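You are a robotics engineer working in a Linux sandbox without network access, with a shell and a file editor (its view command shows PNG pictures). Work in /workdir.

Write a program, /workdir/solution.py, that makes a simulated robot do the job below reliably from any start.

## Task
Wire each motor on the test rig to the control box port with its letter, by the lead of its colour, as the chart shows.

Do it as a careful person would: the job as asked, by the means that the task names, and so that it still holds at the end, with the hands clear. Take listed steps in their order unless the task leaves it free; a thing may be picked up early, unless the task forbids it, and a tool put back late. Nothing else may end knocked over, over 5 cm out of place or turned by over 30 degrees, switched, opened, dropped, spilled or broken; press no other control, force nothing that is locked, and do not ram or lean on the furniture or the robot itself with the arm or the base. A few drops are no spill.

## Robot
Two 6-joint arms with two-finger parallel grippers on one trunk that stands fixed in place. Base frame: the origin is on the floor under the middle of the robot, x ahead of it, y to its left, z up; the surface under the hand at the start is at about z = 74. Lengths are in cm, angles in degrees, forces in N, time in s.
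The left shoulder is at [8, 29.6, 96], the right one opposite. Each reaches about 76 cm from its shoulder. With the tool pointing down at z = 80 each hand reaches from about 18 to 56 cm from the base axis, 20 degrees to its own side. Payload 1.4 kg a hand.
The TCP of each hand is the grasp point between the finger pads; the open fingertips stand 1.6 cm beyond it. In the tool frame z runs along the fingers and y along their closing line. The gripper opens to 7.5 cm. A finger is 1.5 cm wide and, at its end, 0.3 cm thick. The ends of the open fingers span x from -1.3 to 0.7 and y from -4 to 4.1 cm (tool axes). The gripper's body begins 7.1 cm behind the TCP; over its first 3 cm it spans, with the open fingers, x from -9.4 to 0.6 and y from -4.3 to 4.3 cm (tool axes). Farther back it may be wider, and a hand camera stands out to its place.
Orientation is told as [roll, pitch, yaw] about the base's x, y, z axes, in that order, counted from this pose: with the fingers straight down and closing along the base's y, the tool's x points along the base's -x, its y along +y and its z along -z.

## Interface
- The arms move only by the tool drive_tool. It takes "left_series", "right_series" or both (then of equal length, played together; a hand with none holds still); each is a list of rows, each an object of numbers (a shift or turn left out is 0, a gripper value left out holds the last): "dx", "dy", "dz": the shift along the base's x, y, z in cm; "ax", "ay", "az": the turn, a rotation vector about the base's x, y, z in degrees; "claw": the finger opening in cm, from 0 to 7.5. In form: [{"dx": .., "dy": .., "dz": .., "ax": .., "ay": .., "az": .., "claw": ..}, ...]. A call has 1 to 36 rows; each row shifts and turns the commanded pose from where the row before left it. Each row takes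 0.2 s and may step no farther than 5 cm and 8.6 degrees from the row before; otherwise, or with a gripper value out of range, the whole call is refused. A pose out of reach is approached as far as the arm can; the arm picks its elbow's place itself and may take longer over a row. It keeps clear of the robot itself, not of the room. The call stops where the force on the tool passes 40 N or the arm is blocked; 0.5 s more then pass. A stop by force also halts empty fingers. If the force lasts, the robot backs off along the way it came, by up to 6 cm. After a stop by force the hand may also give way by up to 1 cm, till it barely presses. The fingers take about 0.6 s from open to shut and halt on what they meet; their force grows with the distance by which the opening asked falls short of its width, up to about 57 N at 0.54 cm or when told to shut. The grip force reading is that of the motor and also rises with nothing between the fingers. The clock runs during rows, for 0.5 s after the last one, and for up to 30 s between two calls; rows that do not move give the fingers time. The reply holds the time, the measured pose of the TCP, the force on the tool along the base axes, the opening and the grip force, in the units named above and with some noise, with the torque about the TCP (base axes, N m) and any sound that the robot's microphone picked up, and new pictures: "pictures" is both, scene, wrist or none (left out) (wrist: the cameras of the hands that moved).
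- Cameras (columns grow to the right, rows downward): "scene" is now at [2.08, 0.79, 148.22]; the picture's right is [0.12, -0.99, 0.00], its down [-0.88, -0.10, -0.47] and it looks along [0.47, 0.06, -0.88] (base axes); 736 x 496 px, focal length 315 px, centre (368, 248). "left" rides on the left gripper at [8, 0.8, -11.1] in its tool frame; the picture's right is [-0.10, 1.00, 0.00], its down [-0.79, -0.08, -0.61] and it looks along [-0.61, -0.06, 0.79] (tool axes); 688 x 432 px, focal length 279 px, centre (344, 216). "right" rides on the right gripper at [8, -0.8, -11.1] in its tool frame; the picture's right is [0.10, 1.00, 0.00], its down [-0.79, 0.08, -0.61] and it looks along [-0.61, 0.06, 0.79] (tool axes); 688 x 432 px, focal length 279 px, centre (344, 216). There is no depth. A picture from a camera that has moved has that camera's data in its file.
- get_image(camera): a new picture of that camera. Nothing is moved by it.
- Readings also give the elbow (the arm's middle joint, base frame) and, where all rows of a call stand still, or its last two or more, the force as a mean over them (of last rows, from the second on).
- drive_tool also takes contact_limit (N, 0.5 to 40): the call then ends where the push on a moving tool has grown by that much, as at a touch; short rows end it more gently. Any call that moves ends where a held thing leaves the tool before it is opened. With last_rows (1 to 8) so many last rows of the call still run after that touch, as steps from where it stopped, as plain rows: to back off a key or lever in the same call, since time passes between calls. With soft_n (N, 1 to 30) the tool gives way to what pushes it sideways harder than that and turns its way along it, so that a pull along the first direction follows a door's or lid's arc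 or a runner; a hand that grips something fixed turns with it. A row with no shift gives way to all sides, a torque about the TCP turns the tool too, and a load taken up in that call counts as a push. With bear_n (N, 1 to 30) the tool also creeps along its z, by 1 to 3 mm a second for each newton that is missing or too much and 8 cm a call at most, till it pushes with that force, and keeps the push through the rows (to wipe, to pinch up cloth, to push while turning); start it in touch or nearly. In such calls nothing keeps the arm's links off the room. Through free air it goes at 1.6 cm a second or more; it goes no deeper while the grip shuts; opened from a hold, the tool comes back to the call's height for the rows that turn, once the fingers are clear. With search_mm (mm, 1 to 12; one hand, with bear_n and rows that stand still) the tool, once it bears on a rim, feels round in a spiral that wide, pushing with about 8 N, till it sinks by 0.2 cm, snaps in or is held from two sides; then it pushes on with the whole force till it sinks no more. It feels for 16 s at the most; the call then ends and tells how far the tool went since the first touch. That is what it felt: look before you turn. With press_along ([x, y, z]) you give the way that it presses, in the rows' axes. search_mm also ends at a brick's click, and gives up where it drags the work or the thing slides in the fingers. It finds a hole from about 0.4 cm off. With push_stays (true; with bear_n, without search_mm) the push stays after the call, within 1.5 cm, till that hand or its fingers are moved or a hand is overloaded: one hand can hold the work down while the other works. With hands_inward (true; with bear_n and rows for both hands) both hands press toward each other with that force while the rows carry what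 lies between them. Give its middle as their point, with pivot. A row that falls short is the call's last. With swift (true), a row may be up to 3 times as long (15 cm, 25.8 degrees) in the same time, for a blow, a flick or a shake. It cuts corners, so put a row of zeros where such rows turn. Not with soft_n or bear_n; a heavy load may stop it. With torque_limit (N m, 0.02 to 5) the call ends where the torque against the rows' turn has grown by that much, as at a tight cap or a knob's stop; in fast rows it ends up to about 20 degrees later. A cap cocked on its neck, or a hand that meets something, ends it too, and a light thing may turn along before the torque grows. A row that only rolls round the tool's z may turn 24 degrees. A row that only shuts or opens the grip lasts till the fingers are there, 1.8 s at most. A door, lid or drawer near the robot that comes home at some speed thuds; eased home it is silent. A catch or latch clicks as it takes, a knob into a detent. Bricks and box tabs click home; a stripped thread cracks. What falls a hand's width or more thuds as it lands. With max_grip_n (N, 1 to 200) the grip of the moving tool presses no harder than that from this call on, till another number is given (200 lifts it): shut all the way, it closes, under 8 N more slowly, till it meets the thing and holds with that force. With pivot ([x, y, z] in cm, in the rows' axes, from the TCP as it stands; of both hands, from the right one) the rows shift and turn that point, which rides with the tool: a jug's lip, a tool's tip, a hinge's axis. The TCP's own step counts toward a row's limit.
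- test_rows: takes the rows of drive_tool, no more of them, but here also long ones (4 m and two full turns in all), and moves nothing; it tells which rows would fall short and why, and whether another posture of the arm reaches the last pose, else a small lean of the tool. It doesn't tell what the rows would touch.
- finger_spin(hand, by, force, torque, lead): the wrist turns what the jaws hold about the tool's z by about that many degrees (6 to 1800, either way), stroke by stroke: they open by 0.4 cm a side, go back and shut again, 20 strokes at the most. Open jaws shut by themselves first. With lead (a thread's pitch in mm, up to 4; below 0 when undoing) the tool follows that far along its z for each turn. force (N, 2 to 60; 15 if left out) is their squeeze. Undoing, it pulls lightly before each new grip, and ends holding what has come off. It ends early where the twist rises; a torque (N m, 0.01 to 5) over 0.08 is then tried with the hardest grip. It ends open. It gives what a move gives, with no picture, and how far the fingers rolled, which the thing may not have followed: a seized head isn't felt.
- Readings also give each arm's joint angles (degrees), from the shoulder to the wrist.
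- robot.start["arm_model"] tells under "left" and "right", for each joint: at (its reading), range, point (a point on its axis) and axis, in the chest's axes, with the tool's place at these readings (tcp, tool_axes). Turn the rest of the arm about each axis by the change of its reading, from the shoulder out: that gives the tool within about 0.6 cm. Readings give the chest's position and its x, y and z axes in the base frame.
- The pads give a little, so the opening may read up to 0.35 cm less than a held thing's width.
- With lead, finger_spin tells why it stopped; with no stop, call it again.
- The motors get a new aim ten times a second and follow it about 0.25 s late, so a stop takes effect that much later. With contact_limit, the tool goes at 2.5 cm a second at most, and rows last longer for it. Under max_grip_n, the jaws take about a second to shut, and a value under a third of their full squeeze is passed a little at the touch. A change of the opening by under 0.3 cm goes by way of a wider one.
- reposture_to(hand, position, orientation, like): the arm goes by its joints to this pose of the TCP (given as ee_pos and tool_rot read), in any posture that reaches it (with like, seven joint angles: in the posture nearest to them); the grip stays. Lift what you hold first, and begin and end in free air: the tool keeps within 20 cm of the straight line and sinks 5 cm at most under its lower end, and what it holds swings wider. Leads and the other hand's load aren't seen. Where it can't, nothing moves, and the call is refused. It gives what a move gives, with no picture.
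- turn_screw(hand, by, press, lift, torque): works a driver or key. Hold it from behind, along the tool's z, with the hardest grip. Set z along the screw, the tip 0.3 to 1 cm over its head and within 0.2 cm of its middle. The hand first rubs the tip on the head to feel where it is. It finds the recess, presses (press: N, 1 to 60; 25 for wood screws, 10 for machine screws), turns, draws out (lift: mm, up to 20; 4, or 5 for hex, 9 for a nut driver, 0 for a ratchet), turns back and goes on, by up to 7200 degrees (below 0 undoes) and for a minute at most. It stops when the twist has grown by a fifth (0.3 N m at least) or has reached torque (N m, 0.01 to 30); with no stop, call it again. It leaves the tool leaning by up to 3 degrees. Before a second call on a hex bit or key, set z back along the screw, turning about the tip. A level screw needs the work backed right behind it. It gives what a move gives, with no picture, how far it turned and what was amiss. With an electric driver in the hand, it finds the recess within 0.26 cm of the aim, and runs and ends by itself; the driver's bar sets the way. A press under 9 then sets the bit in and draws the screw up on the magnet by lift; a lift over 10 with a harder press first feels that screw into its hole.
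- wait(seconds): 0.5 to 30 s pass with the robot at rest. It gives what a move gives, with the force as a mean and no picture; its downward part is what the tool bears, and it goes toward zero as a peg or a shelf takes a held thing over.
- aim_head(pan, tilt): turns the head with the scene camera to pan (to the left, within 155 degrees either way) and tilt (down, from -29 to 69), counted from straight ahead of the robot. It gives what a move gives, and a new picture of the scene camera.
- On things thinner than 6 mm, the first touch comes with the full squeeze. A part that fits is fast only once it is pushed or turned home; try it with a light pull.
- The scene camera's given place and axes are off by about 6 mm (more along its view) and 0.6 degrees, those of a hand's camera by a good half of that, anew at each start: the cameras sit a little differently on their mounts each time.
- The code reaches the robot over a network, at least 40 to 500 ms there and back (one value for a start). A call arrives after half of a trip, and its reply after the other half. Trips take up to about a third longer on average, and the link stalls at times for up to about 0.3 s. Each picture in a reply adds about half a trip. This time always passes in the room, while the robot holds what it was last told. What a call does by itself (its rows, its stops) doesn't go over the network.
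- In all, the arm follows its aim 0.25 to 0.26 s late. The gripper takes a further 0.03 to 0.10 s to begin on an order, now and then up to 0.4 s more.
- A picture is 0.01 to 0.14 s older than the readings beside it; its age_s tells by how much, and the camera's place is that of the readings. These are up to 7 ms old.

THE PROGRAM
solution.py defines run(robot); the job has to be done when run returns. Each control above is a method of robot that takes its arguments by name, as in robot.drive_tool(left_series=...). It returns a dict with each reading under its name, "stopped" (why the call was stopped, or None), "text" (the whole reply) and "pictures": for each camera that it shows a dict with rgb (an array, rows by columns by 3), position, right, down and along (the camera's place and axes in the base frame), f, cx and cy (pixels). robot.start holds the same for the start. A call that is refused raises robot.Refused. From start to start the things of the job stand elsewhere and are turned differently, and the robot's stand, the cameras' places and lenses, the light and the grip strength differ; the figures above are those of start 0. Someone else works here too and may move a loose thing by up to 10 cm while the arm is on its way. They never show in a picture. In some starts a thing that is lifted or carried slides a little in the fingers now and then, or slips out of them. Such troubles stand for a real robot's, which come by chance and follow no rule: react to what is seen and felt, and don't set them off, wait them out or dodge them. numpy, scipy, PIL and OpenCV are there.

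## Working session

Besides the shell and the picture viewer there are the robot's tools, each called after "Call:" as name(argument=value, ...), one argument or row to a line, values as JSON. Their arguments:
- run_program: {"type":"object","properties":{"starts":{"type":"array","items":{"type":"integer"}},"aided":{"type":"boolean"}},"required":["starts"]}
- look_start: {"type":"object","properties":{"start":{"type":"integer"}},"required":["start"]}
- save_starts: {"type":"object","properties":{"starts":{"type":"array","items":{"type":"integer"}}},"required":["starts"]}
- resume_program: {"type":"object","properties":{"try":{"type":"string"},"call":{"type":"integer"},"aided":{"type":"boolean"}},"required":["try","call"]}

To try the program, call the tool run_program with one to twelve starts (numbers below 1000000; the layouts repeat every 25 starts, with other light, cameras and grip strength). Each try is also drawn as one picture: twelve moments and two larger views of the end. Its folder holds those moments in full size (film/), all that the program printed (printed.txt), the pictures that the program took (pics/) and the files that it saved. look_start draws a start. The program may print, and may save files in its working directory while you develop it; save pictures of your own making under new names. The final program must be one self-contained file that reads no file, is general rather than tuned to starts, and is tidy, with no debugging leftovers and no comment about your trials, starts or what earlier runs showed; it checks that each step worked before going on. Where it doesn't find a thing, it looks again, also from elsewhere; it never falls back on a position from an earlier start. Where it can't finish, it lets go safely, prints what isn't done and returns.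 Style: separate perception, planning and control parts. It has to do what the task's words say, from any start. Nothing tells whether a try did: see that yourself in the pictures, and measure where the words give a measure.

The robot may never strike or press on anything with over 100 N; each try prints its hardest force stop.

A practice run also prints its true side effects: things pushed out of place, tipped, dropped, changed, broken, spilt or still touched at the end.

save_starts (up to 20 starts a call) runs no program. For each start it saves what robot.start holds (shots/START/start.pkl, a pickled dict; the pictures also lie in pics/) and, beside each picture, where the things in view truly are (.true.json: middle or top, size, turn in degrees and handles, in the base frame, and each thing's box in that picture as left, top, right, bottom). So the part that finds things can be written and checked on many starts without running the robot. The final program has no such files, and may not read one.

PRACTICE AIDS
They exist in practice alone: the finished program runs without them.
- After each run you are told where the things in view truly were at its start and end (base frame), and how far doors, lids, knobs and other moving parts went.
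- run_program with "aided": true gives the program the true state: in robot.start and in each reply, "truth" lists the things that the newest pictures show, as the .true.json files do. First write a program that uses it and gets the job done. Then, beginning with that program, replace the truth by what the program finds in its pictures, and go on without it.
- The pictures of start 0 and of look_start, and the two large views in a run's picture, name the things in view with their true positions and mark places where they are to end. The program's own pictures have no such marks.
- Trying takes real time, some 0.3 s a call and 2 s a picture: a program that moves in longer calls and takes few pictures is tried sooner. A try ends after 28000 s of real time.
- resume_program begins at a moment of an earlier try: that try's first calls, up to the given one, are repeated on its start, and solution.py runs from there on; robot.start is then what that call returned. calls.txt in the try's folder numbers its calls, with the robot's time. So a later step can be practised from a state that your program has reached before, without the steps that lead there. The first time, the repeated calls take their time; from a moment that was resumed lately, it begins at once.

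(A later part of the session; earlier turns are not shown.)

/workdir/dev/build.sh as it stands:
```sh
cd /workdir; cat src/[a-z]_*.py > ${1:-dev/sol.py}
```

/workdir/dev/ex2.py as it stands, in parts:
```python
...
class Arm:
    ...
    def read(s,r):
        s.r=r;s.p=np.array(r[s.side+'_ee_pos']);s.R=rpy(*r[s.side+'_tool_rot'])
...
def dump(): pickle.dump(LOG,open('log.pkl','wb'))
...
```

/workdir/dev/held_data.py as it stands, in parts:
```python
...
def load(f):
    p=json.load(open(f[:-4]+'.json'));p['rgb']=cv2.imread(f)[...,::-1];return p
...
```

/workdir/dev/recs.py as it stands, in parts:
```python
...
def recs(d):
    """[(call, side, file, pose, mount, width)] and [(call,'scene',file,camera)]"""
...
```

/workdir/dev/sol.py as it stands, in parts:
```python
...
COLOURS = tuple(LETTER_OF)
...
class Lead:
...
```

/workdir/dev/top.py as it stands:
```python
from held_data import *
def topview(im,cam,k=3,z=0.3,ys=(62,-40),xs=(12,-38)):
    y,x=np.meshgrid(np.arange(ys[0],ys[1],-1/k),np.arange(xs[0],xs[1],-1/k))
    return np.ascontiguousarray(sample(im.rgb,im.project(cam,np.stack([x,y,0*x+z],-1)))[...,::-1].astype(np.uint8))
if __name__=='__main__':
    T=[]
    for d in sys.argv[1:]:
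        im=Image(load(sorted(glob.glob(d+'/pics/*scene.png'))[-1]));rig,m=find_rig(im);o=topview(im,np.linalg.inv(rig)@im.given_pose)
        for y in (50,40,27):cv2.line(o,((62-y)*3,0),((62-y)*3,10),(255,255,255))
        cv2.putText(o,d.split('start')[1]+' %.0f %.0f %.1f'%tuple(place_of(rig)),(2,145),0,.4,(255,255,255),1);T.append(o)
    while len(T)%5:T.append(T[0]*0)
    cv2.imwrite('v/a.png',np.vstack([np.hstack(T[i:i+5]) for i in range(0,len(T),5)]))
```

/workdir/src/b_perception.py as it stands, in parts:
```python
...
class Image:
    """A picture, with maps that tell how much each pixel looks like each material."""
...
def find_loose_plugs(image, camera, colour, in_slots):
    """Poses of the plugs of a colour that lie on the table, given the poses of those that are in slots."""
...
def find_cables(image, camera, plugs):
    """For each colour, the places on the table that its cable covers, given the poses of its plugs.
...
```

```bash
cd /workdir && sed -n 1,330p src/d_control.py
```

```text
# ======================================================================================
# Control
# ======================================================================================

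FAST, CARRY, GENTLE = 4.5, 2.0, 0.7         # cm a row
CARRY_HEIGHT, CARRY_X = 5.3, -6.5           # of a plug's middle on its way
HELD_WIDTH, SIDE_WIDTH = (1.3, 1.66), (0.9, 1.25)
RELEASE_WIDTH = 4.2                         # lets a plug swing round between the fingers without wedging
BODY_X = 15.6                               # the front of the robot's own base plate, in the base frame
SIGHT_SLOPE = 0.4                           # the hand's camera sees a held plug's tongue from this steeply above


class Setback(Exception):
    """A move did not go as it should; the hand is to let go and the table be looked at anew."""


def line(start, goal, speed):
    """The poses, one for each row, that lead straight from a start to a goal."""
    step = step_between(start, goal)
    count = max(1, int(np.ceil(max(length(step[:3]) / speed, length(step[3:]) / min(8, 4 * speed)))))
    return list(nudged(start, np.outer(np.arange(1, count + 1) / count, step)))


class Arm:
    """Moves one hand by its true pose in the rig's frame, which its camera keeps track of.

    The readings are off by a misplacement of the rig and by joint offsets. A Kalman filter learns both."""

    LOCAL_ERROR = np.diag([0.15, 0.15, 0.15, 0.3, 0.5, 0.3]) ** 2

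    def __init__(self, robot, side):
        self.robot, self.side, self.sign = robot, side, 1 if side == "left" else -1
        self.base = np.eye(4)       # the base frame in the rig's
        self.kinematics = self.mount = None
        self.offsets = np.zeros(12)
        self.covariance = np.diag([1.2, 1.2, 1.2, 0.1, 0.1, 1.5, 1.0, 0.8, 0.8, 2.5, 2.0, 3.0]) ** 2
        self.residual, self.residual_place = np.zeros(6), np.zeros(3)
        self.located = False        # whether the last look showed the rig
        self.seating_costs = {}
        self.reply = robot.start
        self.pops = 0               # how often a plug was heard to come out of its catch

    def set_rig(self, rig):
        start = self.robot.start
        chest = frame(start["chest position"])
        chest[:3, :3] = np.array(start["chest axes"]).T
        self.base = np.linalg.inv(rig)
        self.kinematics = Kinematics(start["arm_model"][self.side], self.base @ chest)

    # ------------------------------------------------------------------------ where the hand is

    @property
    def reading(self):
        pose = frame(self.reply[self.side + "_ee_pos"])
        pose[:3, :3] = Rotation.from_euler("xyz", self.reply[self.side + "_tool_rot"], degrees=True).as_matrix() @ FINGERS_DOWN
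        return self.base @ pose

    @property
    def joints(self):
        return np.array(self.reply[self.side + "_joint angles"])[self.kinematics.used]

    @property
    def width(self):
        return self.reply[self.side + "_gripper_width"]

    def heard(self, *sounds):
        return any(sound in str(self.reply.get("heard")) for sound in sounds)

    @property
    def pose(self):
        return nudged(self.reading, self.error_at(self.joints))

    @property
    def camera(self):
        return self.pose @ self.mount

    def sensitivity(self, joints):
        """How the pose's error depends on the filter's offsets."""
        pose, jacobian = self.kinematics.forward(joints)
        of_rig = np.eye(6)
        of_rig[:3, 3:] = np.radians(np.cross(np.eye(3), place_of(pose))).T
        return np.hstack([of_rig, jacobian]), place_of(pose)

    def error_at(self, joints):
        sensitivity, place = self.sensitivity(joints)
        return sensitivity @ self.offsets + self.residual * np.exp(-(length(place - self.residual_place) / 12) ** 2)

    def reading_for(self, pose):
        reading = nudged(pose, -self.error_at(self.joints))
        return nudged(pose, -self.error_at(self.kinematics.inverse(reading, self.joints)[0]))

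    def look(self, plugs=()):
        """Finds the hand's pose from the rig in a picture of its camera, and gives that picture.

        `plugs` are the poses of plugs that cover parts of the rig."""
        picture = (self.reply.get("pictures") or {}).get(self.side)
        image = Image(picture or self.robot.get_image(camera=self.side)["pictures"][self.side])
        if self.mount is None:
            mount, share = calibrate_mount(image, np.linalg.inv(self.reading) @ self.base @ image.given_pose, self.width)
            if share < 0.6:
                raise Setback("the fingers' outline is not clear")
            self.mount = mount
        image = image.without(self.mount, [finger_points(self.width + 0.12, side) for side in (1, -1)] + [HAND_BODY])
        sensitivity, place = self.sensitivity(self.joints)
        spread = sensitivity @ self.covariance @ sensitivity.T + self.LOCAL_ERROR
        pose, fit = locate_hand(image.without(self.camera, [carry(plug, PLUG_HULL) for plug in plugs]), self.pose, self.mount, spread)
        self.located = fit.matched >= max(30, 0.45 * fit.visible)
        DBG('look', self.side, place_of(pose), step_between(self.pose, pose), fit.matched, fit.visible, 'call', CALLS[0])  # DBG
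        if self.located:
            error = step_between(self.reading, pose)
            noise = 2 * np.linalg.inv(fit.information + 0.1 * np.linalg.inv(spread))
            gain = self.covariance @ sensitivity.T @ np.linalg.inv(spread + noise)
            self.offsets = self.offsets + gain @ (error - sensitivity @ self.offsets)
            self.covariance = self.covariance - gain @ sensitivity @ self.covariance + 1e-3 * np.eye(12)
            self.residual, self.residual_place = error - sensitivity @ self.offsets, place
        REC(self.side, self.pose, self.mount, self.width)  # DBG
        return image

    # ------------------------------------------------------------------------ what it can reach

    def rough_readings(self, poses):
        return np.linalg.inv(frame(self.offsets[:3], self.offsets[3:6])) @ poses

    def room_at(self, poses):
        """By how many degrees the joints stay off their limits at these true poses."""
        joints, room = self.kinematics.inverse(self.rough_readings(poses))
        low, high = self.kinematics.limits
        return np.minimum(room, np.minimum(joints - self.offsets[6:] - low, high - joints + self.offsets[6:]).min(-1))

    def gap_to_body(self, poses):
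        return carry(np.linalg.inv(self.base) @ self.rough_readings(poses), HAND_POINTS)[..., 0].min(-1) - BODY_X

    def can_reach(self, pose):
        return self.room_at(pose) > 0 and self.gap_to_body(pose) > 0 and clear_of_rig(pose)

    def seating_cost(self, y):
        if y not in self.seating_costs:
            room = self.room_at(seat_pose(y) @ GRIP)
            self.seating_costs[y] = 1.5 * ramp(room, 25, 2) if room > 2 else np.inf
        return self.seating_costs[y]

    # ------------------------------------------------------------------------ moving

    def drive(self, path, claw=None, picture=False):
        """Shifts the arm's aim by the steps between the poses of a path. Tells whether all of them ran."""
        steps = step_between(np.array(path[:-1]), np.array(path[1:])).reshape(-1, 2, 3) @ self.base[:3, :3]
        rows = [dict(zip(("dx", "dy", "dz", "ax", "ay", "az"), map(float, step.ravel()))) for step in steps]
        if claw is not None:
            rows[0]["claw"] = float(claw)
        while rows:
            batch, rows = rows[:36], rows[36:]
            pictures = "wrist" if picture and not rows else "none"
            try:
                self.reply = self.robot.drive_tool(**{self.side + "_series": batch}, pictures=pictures)
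            except self.robot.Refused as refusal:
                raise Setback(f"a move was refused ({refusal})") from refusal
            self.pops += self.heard("pop")
            if self.reply["stopped"]:
                DBG('stopped', self.reply["stopped"][:60], self.reply[self.side + '_force'], place_of(self.pose) if self.kinematics else '', 'call', CALLS[0])  # DBG
                return False
        return True

    def follow(self, legs, claw=None, picture=False, rest=0):
        """Moves along straight legs, each a reading and a speed. Tells whether the hand got there."""
        path = [self.reading]
        for reading, speed in legs:
            path += line(path[-1], reading, speed)
        ran = self.drive(path + path[-1:] * rest, claw, picture)
        lag = step_between(self.reading, path[-1])
        if length(lag[:3]) >= 1.0 or length(lag[3:]) >= 5: DBG('lag', lag, [l[:150] for l in self.reply['text'].split('\n') if 'reach' in l], 'call', CALLS[0])  # DBG
        return ran and length(lag[:3]) < 2.5 and length(lag[3:]) < 9

    def go(self, *legs, **options):
        """Moves along straight legs, each a true pose and a speed."""
        if not self.follow([(self.reading_for(pose), speed) for pose, speed in legs], **options):
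            raise Setback(f"the {self.side} arm fell short")

    def settle(self, goal, tolerance, tries):
        """Works the hand toward a pose against the joints' friction. Gives the shift that is left."""
        for _ in range(tries):
            error = step_between(self.pose, goal)
            if (abs(error[:3]) < tolerance).all():
                break
            if not self.follow([(nudged(self.reading, 0.8 * error), GENTLE)], rest=1):
                raise Setback(f"the {self.side} arm is held up")
        return step_between(self.pose, goal)[:3]

    def set_claw(self, width):
        self.drive([self.reading] * 2, claw=width)

    def park(self):
        """Takes the hand up and aside, out of the scene camera's view of the table."""
        aside = frame((24, 57, 100), 25 * Z) if self.side == "left" else frame((24, -47, 100))
        goal = self.base @ aside @ frame(turn=160 * Y)
        for forward in (0, 2, 4):
            legs, reading = [], self.reading
            if reading[2, 3] < 12 and self.kinematics:
                ahead = forward - 2 * ramp(self.pose[0, 3], -7, -4)
                legs = [(shifted(reading, (ahead, 0, 2.5)), 1.2), (shifted(reading, (ahead, 0, 8)), FAST)]
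            if self.follow(legs + [(goal, FAST)]):
                return True
        return False


class Hand:
    """What one arm does with a plug."""

    def __init__(self, arm, leads):
        self.arm, self.leads = arm, leads
        self.colour = self.held = None      # of the plug in the fingers; its pose in the tool's frame

    def look(self):
        homed = [plug for lead in self.leads for plug in lead.homed]
        return self.arm.look(homed + ([] if self.held is None else [self.plug]))

    def calibrate(self):
        """Lets the camera find the open fingers and the rig."""
        arm = self.arm
        middle = -arm.base[1, 3]
        for x, y, z in ((-13, 8, 13), (-12, 13, 11), (-14, 4, 15)):
            y = arm.sign * max(y, -arm.sign * middle - 3)
            try:
                arm.go((frame((x, y, z)) @ GRIP, FAST), claw=7.5, picture=True, rest=1)
                arm.look()
            except Setback:
                continue
            if arm.located:
                break
        arm.park()

    def close_in(self, move, opening):
        """Brings the open hand over the move's plug, and gives the pose from which to grasp it."""
        arm, plug = self.arm, move.plug

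        def grasp_of(plug):
            return (plug if in_a_slot(plug) else lying(plug[0, 3], plug[1, 3], yaw_of(plug) + move.skew)) @ move.grip

        hover = hover_over(grasp_of(plug))
        arm.go((shifted(hover, 5 * Z), FAST), (hover, CARRY), claw=opening, picture=True, rest=1)
        for _ in range(3):
            image = self.look()
            if in_a_slot(plug):
                break
            found = find_plug_near(image, arm.camera, move.colour, plug, within=3.0)
            if found is None:
                raise Setback(f"the {move.colour} plug is not where it was")
            change = step_between(grasp_of(plug), grasp_of(found[0]))
            plug, on_side = found
            DBG('plug', place_of(plug), round(yaw_of(plug)), on_side, change)  # DBG
            if not arm.can_reach(grasp_of(plug)):
                raise Setback(f"the {move.colour} plug can't be reached this way")
            if length(change[:3]) < 1.5 and abs(change[5]) < 15:
                break
            arm.go((hover_over(grasp_of(plug)), CARRY), picture=True, rest=1)
        return grasp_of(plug)

    def take(self, move, opening):
        """Grasps the move's plug and tells whether it lay on its side."""
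        arm, grasp = self.arm, self.close_in(move, opening)
        arm.go((shifted(grasp, 1.6 * Z), 1.2), (grasp, GENTLE), rest=1)
        left = arm.settle(grasp, np.array([0.2, 0.25, 0.2]), tries=2)
        DBG('down', left)  # DBG
        if left[2] < -0.7:
            raise Setback("the fingers rest on something")
        arm.set_claw(0)
        DBG('width', arm.width)  # DBG
        self.colour = move.colour
        self.held = np.linalg.inv(move.grip)
        self.held[[0, 2], 3] = (np.linalg.inv(arm.pose) @ grasp @ self.held)[[0, 2], 3]
        if SIDE_WIDTH[0] < arm.width < SIDE_WIDTH[1]:
            return True
        self.check_grip()
        return False

    def draw_back(self):
        """Draws the plug straight back if it is at a slot."""
        arm, pops = self.arm, self.arm.pops
        for distance in (3, 1.5, 1.5):
            if in_a_slot(self.plug):
                arm.follow([(shifted(arm.reading, -distance * X), GENTLE)], rest=1)
        arm.pops = pops
        if in_a_slot(self.plug):
            raise Setback(f"the {self.colour} plug is stuck")

    def check_grip(self):
        if not HELD_WIDTH[0] < self.arm.width < HELD_WIDTH[1]:
            raise Setback(f"the fingers don't hold the {self.colour} plug")

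    def see_held(self):
        held = find_held_plug(self.look(), self.arm.mount, self.colour, self.held)
        if held is None:
            raise Setback(f"the {self.colour} plug is not seen in the fingers")
        self.held = held

    def tool_for(self, plug):
        return plug @ np.linalg.inv(self.held)

    @property
    def plug(self):
        return self.arm.pose @ self.held

    @property
    def tip(self):
        return carry(self.plug, [TONGUE_TIP * X])[0]

    def way_to(self, goal):
        """Legs that lift the plug and carry it over other leads to above a goal."""
        legs = []
        for plug in (self.plug, goal):
            above = plug.copy()
            above[2, 3] = CARRY_HEIGHT
            if abs(plug[1, 3]) < BOARD_HALF + 3:
                above[0, 3] = min(plug[0, 3], CARRY_X)
            legs.append((self.tool_for(above), CARRY if legs else 1.2))
        return legs

    def lay_down(self, spot):
        arm = self.arm
        arm.go(*self.way_to(spot), (self.tool_for(shifted(spot, 1.2 * Z)), 1.2), (self.tool_for(spot), GENTLE), rest=1)
        arm.settle(self.tool_for(spot), np.array([1.5, 1.5, 0.3]), tries=1)
        self.let_go()

    def lay_out(self, route, spot):
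        """Lifts the whole lead and lays it down anew."""
        arm = self.arm
        legs = [(self.tool_for(plug), 2.5) for plug in route]
        arm.go(self.way_to(spot)[0], *legs[:2], rest=5)
        arm.go(legs[2], rest=8)
        arm.go(*legs[3:])
        self.lay_down(spot)
```

```bash
cd /workdir && sed -n 330,600p src/d_control.py; cat src/e_debug.py; cat dev/t15.py dev/an.py dev/lg.py dev/seq.py
```

```text
        self.lay_down(spot)

    def roll_flat(self, direction):
        """Tips a plug that lies on its side over onto a broad face."""
        arm, plug = self.arm, self.plug
        for roll in (50 * direction, -50 * direction):
            tipped = shifted(plug, 0.55 * Z) @ frame(turn=roll * X)
            if arm.can_reach(self.tool_for(tipped)):
                arm.go((self.tool_for(shifted(plug, 1.3 * Z)), GENTLE), (self.tool_for(shifted(tipped, 0.9 * Z)), CARRY),
                       (self.tool_for(tipped), GENTLE), rest=1)
                return self.let_go()
        raise Setback("the plug can't be tipped over here")

    def let_go(self):
        self.arm.set_claw(RELEASE_WIDTH)
        self.colour = self.held = None

    def give_up(self, spot):
        """Lays down what the fingers may hold aloft, and opens them."""
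        if self.held is not None and self.arm.width > 0.2 and self.plug[2, 3] > 1.8 and not in_a_slot(self.plug):
            with suppress(Setback):
                self.lay_down(spot)
        self.let_go()

    # ------------------------------------------------------------------------ plugging in

    def plug_in(self, y):
        """Seats the held plug in the slot at y and lets go of it.

        The camera tells the way to the tongue better than its distance, so it comes in along the line of sight."""
        arm = self.arm

        def before(gap, offset=(0, 0.04)):
            return frame((-TONGUE_TIP - gap, y + offset[0], SLOT_Z + SIGHT_SLOPE * gap + offset[1]))

        arm.go(*self.way_to(before(3)), (self.tool_for(before(1.4)), 1.2), picture=True, rest=1)
        for offset in ((0, 0.04), (0, 0.1), (0, -0.1), (0.12, 0.04), (-0.12, 0.04)):
            self.sight(y)
            arm.go((self.tool_for(before(0.6, offset)), GENTLE), picture=True, rest=1)
            self.sight(y)
            left = arm.settle(self.tool_for(before(0.3, offset)), np.array([0.15, 0.06, 0.06]), tries=4)
            DBG('aligned', left, 'held', step_between(np.eye(4), GRIP @ self.held))  # DBG
            arm.go((self.tool_for(before(-0.25, offset)), 0.2), rest=1)
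            arm.settle(self.tool_for(before(-0.1, offset)), np.array([0.5, 0.13, 0.13]), tries=2)
            if self.push(y):
                return self.let_go()
            self.draw_back()
            arm.go((self.tool_for(before(1.4)), GENTLE), picture=True, rest=1)
        raise Setback(f"the {self.colour} plug does not go in")

    def sight(self, y):
        """Measures hand and plug anew before the slot at y."""
        self.check_grip()
        self.see_held()
        slip = step_between(np.eye(4), GRIP @ self.held)
        if not self.arm.located:
            raise Setback("the rig is not seen")
        if gap_at_slot(self.held, y) < 0.05 or length(slip[:3]) > 0.9 or abs(slip[4]) > 20:
            raise Setback(f"the {self.colour} plug has slid in the fingers")

    def push(self, y):
        """Pushes the plug ahead and eases off again, harder each time it has sunk in. Tells whether it clicked."""
        arm = self.arm
        first = self.tip[0]
        DBG('touch', self.tip - (0, y, SLOT_Z))  # DBG
        for force, least in ((7, 0.2), (15, 0.35), (21, 0.45), (26, 0)):
            start, joints = arm.reading, arm.joints
            lever = place_of(arm.kinematics.forward(joints)[0]) + self.tip - place_of(arm.pose)
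            ahead = line(start, nudged(shifted(start, 0.3 * X), arm.kinematics.sag(joints, force * X, lever)), 1.0)
            PUSHING[0] = True  # DBG
            ran = arm.drive([start] + ahead + ahead[-1:] + ahead[::-2] + [start] * 2)
            depth, *astray = self.tip - (0, y, SLOT_Z)
            DBG('push', force, self.tip - (0, y, SLOT_Z), arm.reply.get("heard"), arm.reply[arm.side + "_force"])  # DBG
            if arm.heard("snap", "click"):
                return True
            if not ran or length(astray) > 0.4 or depth < least and depth - first < 0.7 * least:
                break
        return False

    def holds_fast(self):
        """Whether the plug stays in its slot under a light pull."""
        arm, first = self.arm, self.tip[0]
        back = line(arm.reading, shifted(arm.reading, -X), 0.5)
        arm.drive([arm.reading] + back + back[-1:])
        came = first - self.tip[0]
        DBG('tug', came)  # DBG
        arm.drive(back[::-1] + [shifted(back[-1], X)])
        return came < 0.45

    def press_home(self, y):
        """Sets the plug that is held in the slot at y straight and makes sure that it is fast."""
        if self.push(y) or self.holds_fast():
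            return self.let_go()
        self.draw_back()
        self.plug_in(y)

    def inspect(self, slots):
        """Those of two neighbouring slots, each a lead and a y, where the camera does not show a plug straight and home."""
        arm = self.arm
        view = frame((-4, np.mean([y for _, y in slots]), 8.5)) @ make_grip(25)
        arm.go((shifted(view, (-1, 0, 3)), FAST), (view, CARRY), claw=7.5, picture=True, rest=1)
        image = self.look()
        errors = [seat_error(image, arm.camera, lead.colour, y) for lead, y in slots]
        return [slot for slot, error in zip(slots, errors) if not arm.located or error is None or error > 0.2]


class Job:
    """Looks, plans and acts until all leads are in."""

    HEAD_AIMS = ((8, 58), (20, 52), (-12, 52), (0, 66))
    MOST_MOVES = 70

    def __init__(self, robot):
        self.robot = robot
        self.arms = {side: Arm(robot, side) for side in ("left", "right")}
        self.leads = []
        self.hands = {side: Hand(arm, self.leads) for side, arm in self.arms.items()}
        self.planner = None
        self.aim = self.rig = None      # of the head; the rig's pose as the scene camera tells it with that aim
        self.rolls = 0
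        self.doubtful, self.pressed = set(), []     # slots whose plugs may have come loose; those pressed home again

    def overlook(self, aim):
        """A scene picture with the head so aimed and the camera's pose, or None where the rig is not in it."""
        if aim == self.aim:
            image = Image(self.robot.get_image(camera="scene")["pictures"]["scene"])
        else:
            image = Image(self.robot.aim_head(pan=aim[0], tilt=aim[1])["pictures"]["scene"])
            self.rig, match = find_rig(image)
            DBG('rig', place_of(self.rig), match)  # DBG
            self.aim = aim if match > 0.55 else None
        return None if self.aim is None else (image, np.linalg.inv(self.rig) @ image.given_pose)

    def prepare(self):
        for arm in self.arms.values():
            arm.park()
        for view in filter(None, map(self.overlook, self.HEAD_AIMS)):
            motors = motor_places(*view)
            if len(set(motors.values())) == len(COLOURS):
                break
        else:
            raise Setback("the rig is not found")
        for colour, letter in LETTER_OF.items():
            self.leads.append(Lead(colour, tuple(sorted((motors[colour], PORT_Y[letter]), reverse=True)), [False, False]))
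        for side, arm in self.arms.items():
            arm.set_rig(self.rig)
            self.hands[side].calibrate()
        self.planner = Planner({side: arm for side, arm in self.arms.items() if arm.mount is not None}, self.leads)

    def survey(self):
        """Finds all plugs and cables in a new scene picture; where a plug is missed, with the head turned."""
        missed = list(self.leads)
        for image, camera in filter(None, map(self.overlook, self.HEAD_AIMS)):
            REC('scene', camera)  # DBG
            for lead in missed:
                filled = [sits_in_slot(image, camera, lead.colour, y) for y in lead.slots]
                in_slots = [seat_pose(y) for y in np.compress(filled, lead.slots)]
                not_home = [seat_pose(y) for y, there, home in zip(lead.slots, filled, lead.seated) if there and not home]
                lead.seated = [there and home for there, home in zip(filled, lead.seated)]
                lead.loose = sorted(not_home + find_loose_plugs(image, camera, lead.colour, in_slots), key=lambda plug: -plug[1, 3])
            cables = find_cables(image, camera, {lead.colour: lead.plugs for lead in self.leads})
            for lead in self.leads:
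                lead.cable = cables[lead.colour]
            missed = [lead for lead in missed if not lead.found]
            if not missed:
                break
        DBG('survey', *[f"{l.colour[0]}{''.join('01'[int(s)] for s in l.seated)}" + ''.join(f"({p[0, 3]:.0f},{p[1, 3]:.0f},{yaw_of(p):.0f})" for p in l.loose) for l in self.leads], 'call', CALLS[0])  # DBG

    def opening_for(self, plug):
        """How wide the fingers may open beside the other plugs."""
        others = [carry(np.linalg.inv(plug) @ other, corners((-1.2, 0, 1.2), (-0.8, 0.8), [0]))
                  for lead in self.leads for other in lead.plugs if not np.allclose(other, plug)]
        points = np.vstack(others + [9 * Y])
        return float(np.clip(2 * abs(points[abs(points[:, 0]) < 2.0, 1]).min() - 1.4, 2.4, 3.2))

    def carry_out(self, move):
        hand = self.hands[move.side]
        DBG('MOVE', move.colour, move.side, [k for k, v in GRIPS.items() if v is move.grip][0], place_of(move.plug)[:2], round(yaw_of(move.plug)), move.skew, '->', place_of(move.spot)[:2], round(yaw_of(move.spot)), 'slot', 'lift' if move.route else move.slot)  # DBG
        try:
            if hand.take(move, self.opening_for(move.plug)):
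                self.rolls += 1
                move.failed = True
                hand.roll_flat((-1) ** self.rolls)
            elif move.route:
                hand.draw_back()
                hand.lay_out(move.route, move.spot)
            elif move.slot is None:
                hand.draw_back()
                hand.lay_down(move.spot)
            else:
                lead = next(lead for lead in self.leads if lead.colour == move.colour)
                y = lead.slots[move.slot]
                lead.seated[move.slot] = False
                if in_a_slot(move.plug) and abs(move.plug[1, 3] - y) < 1:
                    hand.press_home(y)
                else:
                    hand.draw_back()
                    hand.plug_in(y)
                lead.seated[move.slot] = True
        except Setback as setback:
            print(f"Trying anew: {setback}.")
            DBG('SETBACK', setback, 'call', CALLS[0])  # DBG
            move.failed = True
            hand.give_up(move.spot)
        self.retire(hand.arm)

    def retire(self, arm):
        if not arm.park():
            raise Setback(f"the {arm.side} arm is stuck")
        if arm.pops:
            arm.pops = 0
            self.doubtful |= {y for lead in self.leads for y in np.compress(lead.seated, lead.slots)}

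    def inspect(self):
        """Looks closely at all plugs, and presses home one that is in doubt. Tells whether none was."""
        slots = sorted(((lead, y) for lead in self.leads for y in lead.slots), key=lambda slot: -slot[1])
        for half in () if self.doubtful else (slots[:4], slots[4:]):
            hand = self.hands[self.planner.side_for(half[1][1])]
            for pair in (half[:2], half[2:]):
                try:
                    unsure = hand.inspect(pair)
                except Setback:
                    unsure = pair
                self.doubtful |= {y for _, y in unsure if self.pressed.count(y) < 2}
            self.retire(hand.arm)
        for lead, y in slots:
            if y in self.doubtful:
                move = self.planner.pressing(lead, y)
                self.carry_out(move)
                if not move.failed:
                    self.pressed.append(y)
                    self.doubtful.discard(y)
                return False
        return True

    def work(self):
        self.prepare()
        for _ in range(self.MOST_MOVES):
            self.survey()
            if all(lead.done for lead in self.leads):
                if self.inspect():
                    return
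                continue
            if sum(m.failed for m in self.planner.moves) > 11 or len(self.planner.moves) > 45: break  # DBG
            move = self.planner.next_move()
            if move is None:
                raise Setback("no plug is found within reach")
            self.carry_out(move)
        raise Setback("too many moves")


def run(robot):
    robot = Counted(robot)  # DBG
    job = Job(robot)
    try:
        job.work()
        print("All four motors are wired.")
    except Setback as setback:
        unwired = [lead.colour for lead in job.leads if not lead.done] or COLOURS
        print(f"Not done, as {setback}. Still to be plugged in: {', '.join(unwired)}.")


np.set_printoptions(suppress=True, linewidth=200, precision=2)
CALLS = [0]; PUSHING = [False]
def DBG(*a):
    with open('log.txt', 'a') as f: print(*a, file=f)
def REC(*a):
    import pickle
    with open('rec.pkl', 'ab') as f: pickle.dump((CALLS[0],) + a, f)
class Counted:
    def __init__(self, robot): self._robot = robot
    def __getattr__(self, name):
        value = getattr(self._robot, name)
        if name in ('start', 'Refused'): return value
        def call(**k):
            CALLS[0] += 1
            r = value(**k)
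            if r.get('heard') and ('snap' not in str(r['heard']) or k.get('claw') or not PUSHING[0]): DBG('HEARD', r['heard'], 'call', CALLS[0])
            PUSHING[0] = False
            return r
        return call
from held_data import *
import time
sol.REC=lambda *a:None
def offline(f,s):
    st=pickle.load(open('shots/%d/start.pkl'%(s%25),'rb'));pic=load(f)
    class Rb:
        start=st
        def get_image(s,camera): return {'pictures':{'scene':pic}}
        def aim_head(s,**k): return {'pictures':{'scene':pic}}
    job=Job(Rb());job.HEAD_AIMS=job.HEAD_AIMS[:1];motors=motor_places(*job.overlook(job.HEAD_AIMS[0]))
    for colour,letter in LETTER_OF.items(): job.leads.append(Lead(colour,tuple(sorted((motors[colour],PORT_Y[letter]),reverse=True)),[True,True]))
    for a in job.arms.values(): a.set_rig(job.rig)
    job.planner=Planner(job.arms,job.leads);job.survey();return job
def show(m): return None if m is None else (m.colour,m.side,place_of(m.plug)[:2].round(),'lift' if m.route else m.slot,place_of(m.spot)[:2].round())
if __name__=='__main__':
  sol.DBG=lambda *a: print('  ',*a) if a[0] in('survey','plan layers') else None
  last=lambda d:sorted(glob.glob('runs/'+d+'/pics/*scene.png'))[-1]
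  for f,s in [(last(d),int(d.split('start')[1])) for d in '013_start8 009_start16 013_start3 013_start9 009_start14 013_start10 015_start8 015_start16 015_start22 015_start0 014_start8'.split()]+[('runs/015_start8/pics/028_scene.png',8),('runs/015_start22/pics/010_scene.png',22)]:
    print(f);job=offline(f,s);t=time.time()
    print('  ',[(l.colour[0],[int(bend_of(p,l.cable)) for p in l.plugs]) for l in job.leads])
    print('  ',show(job.planner.next_move()),round(time.time()-t,1))
import sys,re
"""anomalies only"""
num=lambda l:[float(x) for x in re.findall(r'-?\d+\.\d*',l)]
for d in sys.argv[1:]:
    moves=[];seat=[];s=''
    for l in open(d+'/log.txt'):
        l=re.sub(r'\s+',' ',l).replace('[ ','[').replace(' ]',']').strip();k=l.split()[0]
        if k=='survey':
            s=l[7:]
            if len(re.findall(r'\(',s))+sum(x.count('1') for x in re.findall(r'[rgby]([01][01])',s))<8 and moves: moves[-1][1].append('MISSING '+s)
        elif k=='MOVE':
            m=re.match(r'MOVE (\w)\w+ (\w)\w+ ([a-z ]+) \[(\S+) (\S+)\] (\S+) (\S+) -> \[(\S+) (\S+)\] (\S+) slot (\S+)',l).groups()
            t=f"#{s.split()[-1]} {m[0]}{m[1].upper()}{'' if m[2]=='usual' else ' '+m[2]} ({float(m[3]):.0f},{float(m[4]):.0f},{m[5]}){'' if m[6]=='0' else ' sk'+m[6]}>"+(f"({float(m[7]):.0f},{float(m[8]):.0f},{m[9]})" if m[10]=='None' else f"slot{m[10]}" if m[10]!="lift" else f"LIFT({float(m[8]):.0f})")
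            moves.append([t,['.'] if m[10]=='lift' or m[2]!='usual' or float(m[3])>-2 else [],[]])
        elif not moves:
            if k in('stopped','HEARD'): print('  pre',l)
        elif k=='down':
            if max(map(abs,num(l)))>.45: moves[-1][1].append(l)
        elif k=='width':
            if not 1.4<float(l.split()[1])<1.6: moves[-1][1].append(l)
        elif k=='plug':
            if 'True' in l: moves[-1][1].append('onside')
        elif k=='aligned':
            v=num(l);moves[-1][2].append(f"| h{v[3]},{v[5]},{v[7]:.0f}")
        elif k=='touch': moves[-1][2].append('T'+','.join(map(str,num(l))))
        elif k=='push': moves[-1][2].append(f"P{l.split()[1]}:"+','.join(map(str,num(l)[:3]))+(' SNAP' if 'snap' in l else ''))
        elif k=='seat':
            v=l.split('] ')[1].split()
            seat.append(v[0]+('' if int(v[1])>.55*int(v[3]) else '?'))
        elif k in('look','held','plan','rig'): pass
        elif k=='lag':
            if max(map(abs,num(l)[:3]))>1.6: moves[-1][1].append(l[:130])
        else: moves[-1][1].append(l[:130])
    print('==',d.split('/')[-1],len(moves),'moves; seat',*seat)
    for t,a,p in moves:
        if a or sum(x[0]=='T' for x in p)>1 or any(x.startswith('P21') for x in p): print('  ',t,*a,*(p if sum(x[0]=='T' for x in p)>1 or any(x.startswith('P21') for x in p) else []))
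import sys,re
"""compact log: one line per move"""
for d in sys.argv[1:]:
    print('==',d);out=''
    for l in open(d+'/log.txt'):
        l=re.sub(r'\s+',' ',l).replace('[ ','[').replace(' ]',']').strip();k=l.split()[0]
        if k=='survey': s=l[7:]
        elif k=='MOVE':
            m=re.match(r'MOVE (\w)\w+ (\w)\w+ ([a-z ]+) \[(\S+) (\S+)\] (\S+) (\S+) -> \[(\S+) (\S+)\] (\S+) slot (\S+)',l).groups()
            out+=f"\n#{s.split()[-1]} {m[0]}{m[1].upper()}{'' if m[2]=='usual' else ' '+m[2]} ({float(m[3]):.0f},{float(m[4]):.0f},{m[5]}){'' if m[6]=='0' else ' sk'+m[6]}>"+(f"({float(m[7]):.0f},{float(m[8]):.0f},{m[9]})" if m[10]=='None' else f"slot{m[10]}" if m[10]!="lift" else f"LIFT({float(m[8]):.0f})")
        elif k=='down':
            if max(abs(float(x)) for x in re.findall(r'-?\d+\.\d*',l))>.3: out+=' '+l
        elif k=='width':
            if not 1.4<float(l.split()[1])<1.6: out+=' '+l
        elif k=='plug':
            if 'True' in l: out+=' onside'
        elif k=='aligned': v=re.findall(r'-?\d+\.\d*',l);out+=f" | al{','.join(v[:3])} h{v[3]},{v[5]},{float(v[7]):.0f}"
        elif k=='touch': out+=' T'+','.join(re.findall(r'-?\d+\.\d*',l))
        elif k=='push': out+=f" P{l.split()[1]}:"+','.join(re.findall(r'-?\d+\.\d*',l)[:3])+(' SNAP' if 'snap' in l else '')
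        elif k=='stopped': out+=' STOP('+l[8:].split(':')[-1][:28]+')'
        elif k=='seat': v=l.split('] ')[1].split();out+=f" S{l.split()[2]}:{v[0]}"+('' if int(v[1])>.55*int(v[3]) else '?')
        elif k=='lag': pass
        elif k in('look','held','plan','rig'): pass
        else: out+=' '+l[:150]
        if k=='SETBACK': out+='\n     before: '+s
    print(out,'\n end:',s)
from recs import *
from top import topview
import re
d=sys.argv[1];lo,hi=(int(a) for a in sys.argv[2:4]) if len(sys.argv)>3 else (0,9999)
k=float(sys.argv[4]) if len(sys.argv)>4 else 3.4;T=[]
for r in recs(d):
    if r[1]=='scene' and lo<=r[0]<=hi:
        p=load(r[2]);im=Image(p);im.rgb=np.clip(im.rgb,0,255)
        o=topview(im,r[3],k=k,ys=(58,-36),xs=(6,-32));cv2.putText(o,str(r[0]),(2,o.shape[0]-4),0,.45,(255,255,255),1);T.append(o)
n=int(1400//T[0].shape[1])
while len(T)%n:T.append(T[0]*0)
cv2.imwrite('/workdir/v/a.png',np.vstack([np.hstack(T[i:i+n]) for i in range(0,len(T),n)]))
```

```bash
cd /workdir && python dev/lg.py runs/020_start115 | cut -c1-260 | head -70; cat runs/020_start115/printed.txt | tail -5; cat dev/recs.py dev/held_data.py | head -60
```

```text
== runs/020_start115

#8 bL (-9,23,9)>(-7,40,0)
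#15 bL (-6,17,-25)>(-13,34,0)
#22 yL (-11,14,-54)>(-7,30,0)
#29 yL (-15,11,-58)>(-13,24,0)
#36 gL (-13,-7,8)>LIFT(5)
#46 gL (-7,5,8)>slot1 | al0.04,-0.,-0. h-0.04,0.04,-0 T0.15,-0.08,0.02 P7:0.44,-0.07,0.02 P15:0.83,-0.16,0.03 SNAP
#59 gL (-14,15,50)>slot0 | al-0.01,0.01,0.13 h-0.17,-0.02,-1 T0.16,-0.08,0.04 P7:0.46,-0.04,-0.06 P15:1.04,-0.04,-0.02 SNAP
#76 rL (-15,-15,-30)>(-13,-2,0)
#83 rL (-18,-20,-39)>(-7,-8,0)
#90 rL (-12,-1,13)>slot0 | al0.06,0.,-0.02 h0.05,-0.15,-1 T0.14,0.03,-0. P7:0.46,-0.04,-0. P15:0.89,-0.02,-0.02 SNAP
#103 rL (-8,-7,-49)>slot1 | al-0.04,-0.06,0.02 h-0.08,0.03,-2 T0.09,-0.06,0.05 P7:0.28,-0.14,0.04 P15:0.87,-0.04,0.04 SNAP
#115 yL (-12,23,1)>(-7,12,0)
#122 yL (-7,30,7)>(-13,26,0)
#129 yL (-10,14,-21)>(-13,3,-25) down [-0.09 0.01 -0.32] STOP( the force on the tool passe)
#138 yL (-12,26,7)>(-7,10,0)
#145 yR (-14,3,-34)>(-7,-12,0)
#152 yL (-3,9,-1)>slot0 | al0.02,0.04,0.01 h-0.01,0.06,-2 T0.07,-0.01,0.07 P7:0.37,-0.06,0.1 P15:0.76,-0.16,0.08 SNAP
#165 yR (-8,-10,-22)>slot1 | al-0.01,0.02,-0.04 h-0.07,0.04,-1 T0.07,-0.04,-0.11 P7:0.39,0.03,0.08 P15:0.75,0.21,0.1 SNAP
#181 bR (-20,17,81)>LIFT(-7)
#192 bR (-10,-3,27)>LIFT(-19)
#202 bR (-6,-25,-37)>slot1 | al-0.03,0.03,0.03 h-0.08,-0.18,-2 T0.2,0.05,-0.06 P7:0.54,0.03,-0.01 P15:1.05,0.13,-0.01 SNAP
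#215 bL (-8,-14,-7)>slot0 SETBACK the blue plug is not where it was call 216
     before: r11 g11 b01(-8,-14,-7) y11 call 215
#219 bR (-8,-14,-8)>slot0 SETBACK the blue plug is not where it was call 220
     before: r11 g11 b01(-8,-14,-8) y11 call 219
#223 bL (-8,-14,-7) sk-12>slot0 HEARD pop call 227 SETBACK the blue plug has slid in the fingers call 227
     before: r11 g11 b01(-8,-14,-7) y11 call 223
#236 bR (-1,-24,0)>LIFT(-25) HEARD pop call 240
#250 yL (-1,-7,0)>LIFT(9) HEARD pop call 256 HEARD thud call 257 STOP( the held thing left the too) SETBACK the left arm fell short call 257
     before: r11 g11 b00(-7,-25,1) y10(-2,-10,-99) call 250
#260 bR (-7,-25,-1)>slot1 | al-0.09,-0.,-0.05 h-0.07,0.06,0 T0.15,-0.01,-0.1 P7:0.42,0.06,0.07 P15:0.87,0.1,0.09 SNAP
#275 bL (-11,-8,35)>slot0 SETBACK the blue plug is not where it was call 276
     before: r11 g11 b01(-11,-8,35) y00(-6,-7,4)(-3,-11,-2) call 275
#279 bR (-11,-8,35)>slot0 SETBACK the blue plug is not where it was call 280
     before: r11 g11 b01(-11,-8,35) y00(-6,-7,2)(-3,-11,-1) call 279
#283 bL (-11,-8,35) sk-12>slot0 SETBACK the blue plug is not where it was call 284
     before: r11 g11 b01(-11,-8,35) y00(-6,-7,4)(-3,-11,-2) call 283
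#287 bR (-11,-8,35) sk-12>slot0 SETBACK the blue plug is not where it was call 288
     before: r11 g11 b01(-11,-8,35) y00(-6,-6,4)(-3,-11,-3) call 287
#291 bR (-1,-24,0)>LIFT(-25) HEARD pop call 295
#302 bR (-7,-25,10) sk-12>slot1 | al0.05,-0.02,0.01 h-0.06,0.11,1 T-0.04,0.08,0.05 P7:0.25,0.,0.07 P15:0.67,0.05,0.1 SNAP
#314 bL (-12,-15,-10)>slot0 onside width 1.13
#323 yR (-4,-12,4)>LIFT(3)
#334 yL (-8,-16,-40)>LIFT(13)
#345 yL (-7,13,19)>(-10,-2,0)
#352 yL (-14,21,44)>(-13,3,-25) down [-0.02 -0.14 -0.32] STOP( the force on the tool passe)
#361 yR (-11,-1,-6)>slot1 | al0.02,-0.04,-0.02 h-0.17,0.05,-1 T0.12,0.02,-0.12 P7:-0.05,-0.05,-0.12 | al-0.02,0.05,0.02 h-0.17,0.05,-1 T0.09,-0.05,0.05 P7:0.39,0.03,0.09 P15:0.81,0.22,0.07 SNAP
#384 yL (-12,3,54)>slot0 | al0.09,0.01,-0.05 h-0.08,0.04,-3 T0.13,-0.11,0.08 P7:0.28,-0.04,0.12 P15:0.77,-0.17,0.13 SNAP
#396 bR (-21,-13,57)>slot0 SETBACK the blue plug is not where it was call 398
     before: r11 g11 b01(-21,-13,57) y11 call 396
#401 bL (-21,-13,54) sk-12>slot0 SETBACK the blue plug is not where it was call 403
     before: r11 g11 b01(-21,-13,54) y11 call 401
#406 bR (-21,-13,57) sk-12>slot0 | al0.02,0.06,0.14 h-0.26,0.08,-0 T0.06,-0.1,-0.23 P7:0.11,-0.2,-0.24 SETBACK the blue plug has slid in the fingers call 424
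     before: r11 g11 b01(-21,-13,57) y11 call 406 
 end: r11 g11 b01(-7,-5,17) y11 call 429
Trying anew: the blue plug is not where it was.
Trying anew: the blue plug is not where it was.
Trying anew: the blue plug is not where it was.
Trying anew: the blue plug has slid in the fingers.
Not done, as too many moves. Still to be plugged in: blue.
from held_data import *
def recs(d):
    """[(call, side, file, pose, mount, width)] and [(call,'scene',file,camera)]"""
    R=[]
    with open(d+'/rec.pkl','rb') as f:
        while True:
            try:R.append(pickle.load(f))
            except EOFError:break
    out=[]
    sc=sorted(glob.glob(d+'/pics/*_scene.png'))
    S=[r for r in R if r[1]=='scene']
    # the rig's pose from the first survey
    fs=sc[len(sc)-len(S):]
    rig=Image(load(fs[0])).given_pose@np.linalg.inv(S[0][2]) if S else None
    out+=[(r[0],'scene',f,r[2]) for r,f in zip(S,fs)]
    for side in('left','right'):
        fs=sorted(glob.glob(f'{d}/pics/*_{side}.png'))[1:];i=0
        pos=np.array([json.load(open(f[:-4]+'.json'))['position'] for f in fs])
        H=[r for r in R if r[1]==side]
        for k,r in enumerate(H):
            c=place_of(rig@r[2]@r[3])
            while len(fs)-i>len(H)-k and length(pos[i]-c)>3.5:i+=1
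            out.append((r[0],side,fs[i],*r[2:]));i+=1
    return sorted(out,key=lambda r:r[0])
def overlay(im,cam,edges,k=2,radius=1.5):
    found,n,sound,inv=find_edges(im,cam,edges,radius);p=im.project(cam,edges.points)
    o=cv2.resize(np.clip(im.rgb,0,255).astype(np.uint8)[...,::-1],None,fx=k,fy=k,interpolation=cv2.INTER_CUBIC)
    e=abs(((p-found)*n).sum(1))
    for q,s,v,ee in zip(p,sound,inv,e):
        if v: cv2.circle(o,tuple(np.round(q*k).astype(int)),1,(0,255,0) if s and ee<.8 else (0,255,255) if s else (0,0,255),-1)
    return o[::-1,::-1]
import sys,pickle,glob,json; sys.path.insert(0,'dev')
from sol import *
import sol; sol.DBG=lambda *a:None
def load(f):
    p=json.load(open(f[:-4]+'.json'));p['rgb']=cv2.imread(f)[...,::-1];return p
def nominal(side):
    s=1 if side=='left' else -1
    m=frame((8,.8*s,-11.1));m[:3,:3]=Rotation.from_matrix(np.array([[-.1*s,1,0],[-.79,-.08*s,-.61],[-.61,-.06*s,.79]]).T).as_matrix();return m
if __name__=='__main__':
    out=[]
    for d in sys.argv[1:]:
        for side in ('left','right'):
            fs=sorted(glob.glob(f'{d}/pics/*_{side}.png'))
            mount,q=calibrate_mount(Image(load(fs[1])),nominal(side),7.5);print(d,side,q)
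            for f in fs[2:]:
                im=Image(load(f));pts=im.project(mount,carry(np.linalg.inv(GRIP),corners([-1.2],(-.55,.55),(-.3,0,.3))))
                sc={c:sample(im.like[c],pts).mean() for c in COLOURS};c=max(sc,key=sc.get)
                fin=sample(im.like['dark'],im.project(mount,[[-.2,1.05,-1],[-.2,-1.05,-1]])).min()
                if sc[c]>.3 and fin>.5: out.append((f,mount,c))
    pickle.dump(out,open('dev/held.pkl','wb'));print(len(out))
```

```bash
cd /workdir/dev && python seq.py ../runs/020_start115 0 9999 2.4
```

```text
(no output)
```

View /workdir/v/a.png

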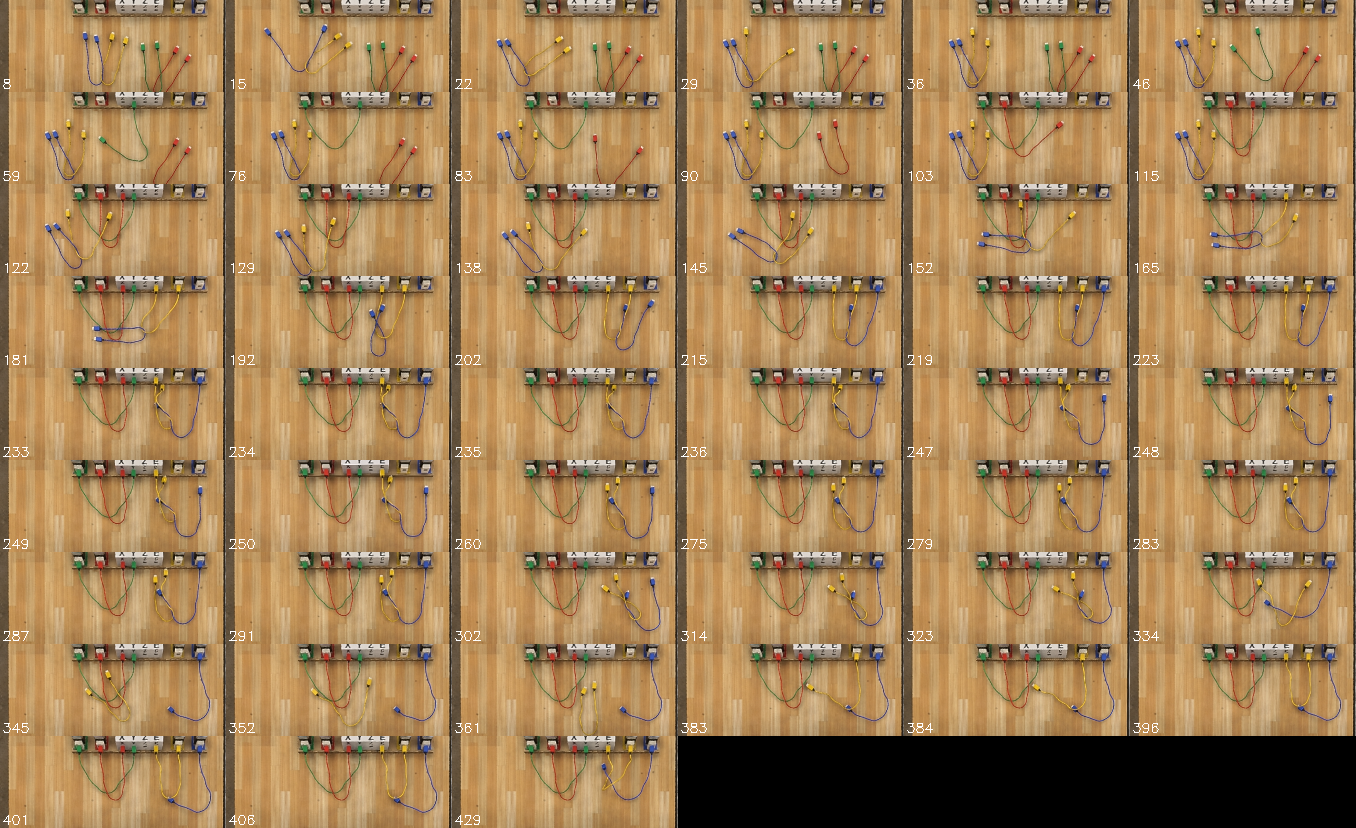

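```bash
cd /workdir/dev && nproc && cat > cache.py <<'EOF'
"""caches the leads as surveyed before every move of recorded runs"""
from recs import *
import re,os
from multiprocessing import Pool
SL={'red':(15.5,6.6),'green':(24,2.2),'blue':(-2.2,-24),'yellow':(-6.6,-15.5)}
def one(d):
    R=[r for r in recs(d) if r[1]=='scene'];out=[]
    lines=open(d+'/log.txt').read().split('\n')
    for i,l in enumerate(lines):
        if not l.startswith('survey'): continue
        call=int(l.split()[-1]);r=[r for r in R if r[0]<=call][-1]
        seat=dict(zip(COLOURS,re.findall(r'[rgby]([01][01])',l)))
        im=Image(load(r[2]));cam=r[3];leads=[Lead(c,SL[c],[x=='1' for x in seat[c]]) for c in COLOURS]
        for lead in leads:
            lead.loose=sorted(find_loose_plugs(im,cam,lead.colour,lead.homed),key=lambda p:-p[1,3])
        cab=find_cables(im,cam,{l.colour:l.plugs for l in leads})
        mv=next((x for x in lines[i+1:] if x.startswith(('MOVE','survey'))),'')
        out.append((call,r[2],cam,[(l.colour,l.seated,l.loose,cab[l.colour]) for l in leads],mv if mv.startswith('MOVE') else ''))
    pickle.dump(out,open(d+'/cache.pkl','wb'))
def cached(d):
    return [(c,f,cam,[Lead(k,SL[k],s,lo,ca) for k,s,lo,ca in ls],mv) for c,f,cam,ls,mv in pickle.load(open(d+'/cache.pkl','rb'))]
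if __name__=='__main__':
    cv2.setNumThreads(1)
    with Pool(4) as p: p.map(one,sys.argv[1:])
EOF
cd /workdir && sh dev/build.sh && cd dev && time OMP_NUM_THREADS=1 OPENBLAS_NUM_THREADS=1 python cache.py ../runs/017* ../runs/019* ../runs/020*
```

```text
2
real	2m0.792s
user	3m55.808s
sys	0m1.675s
```

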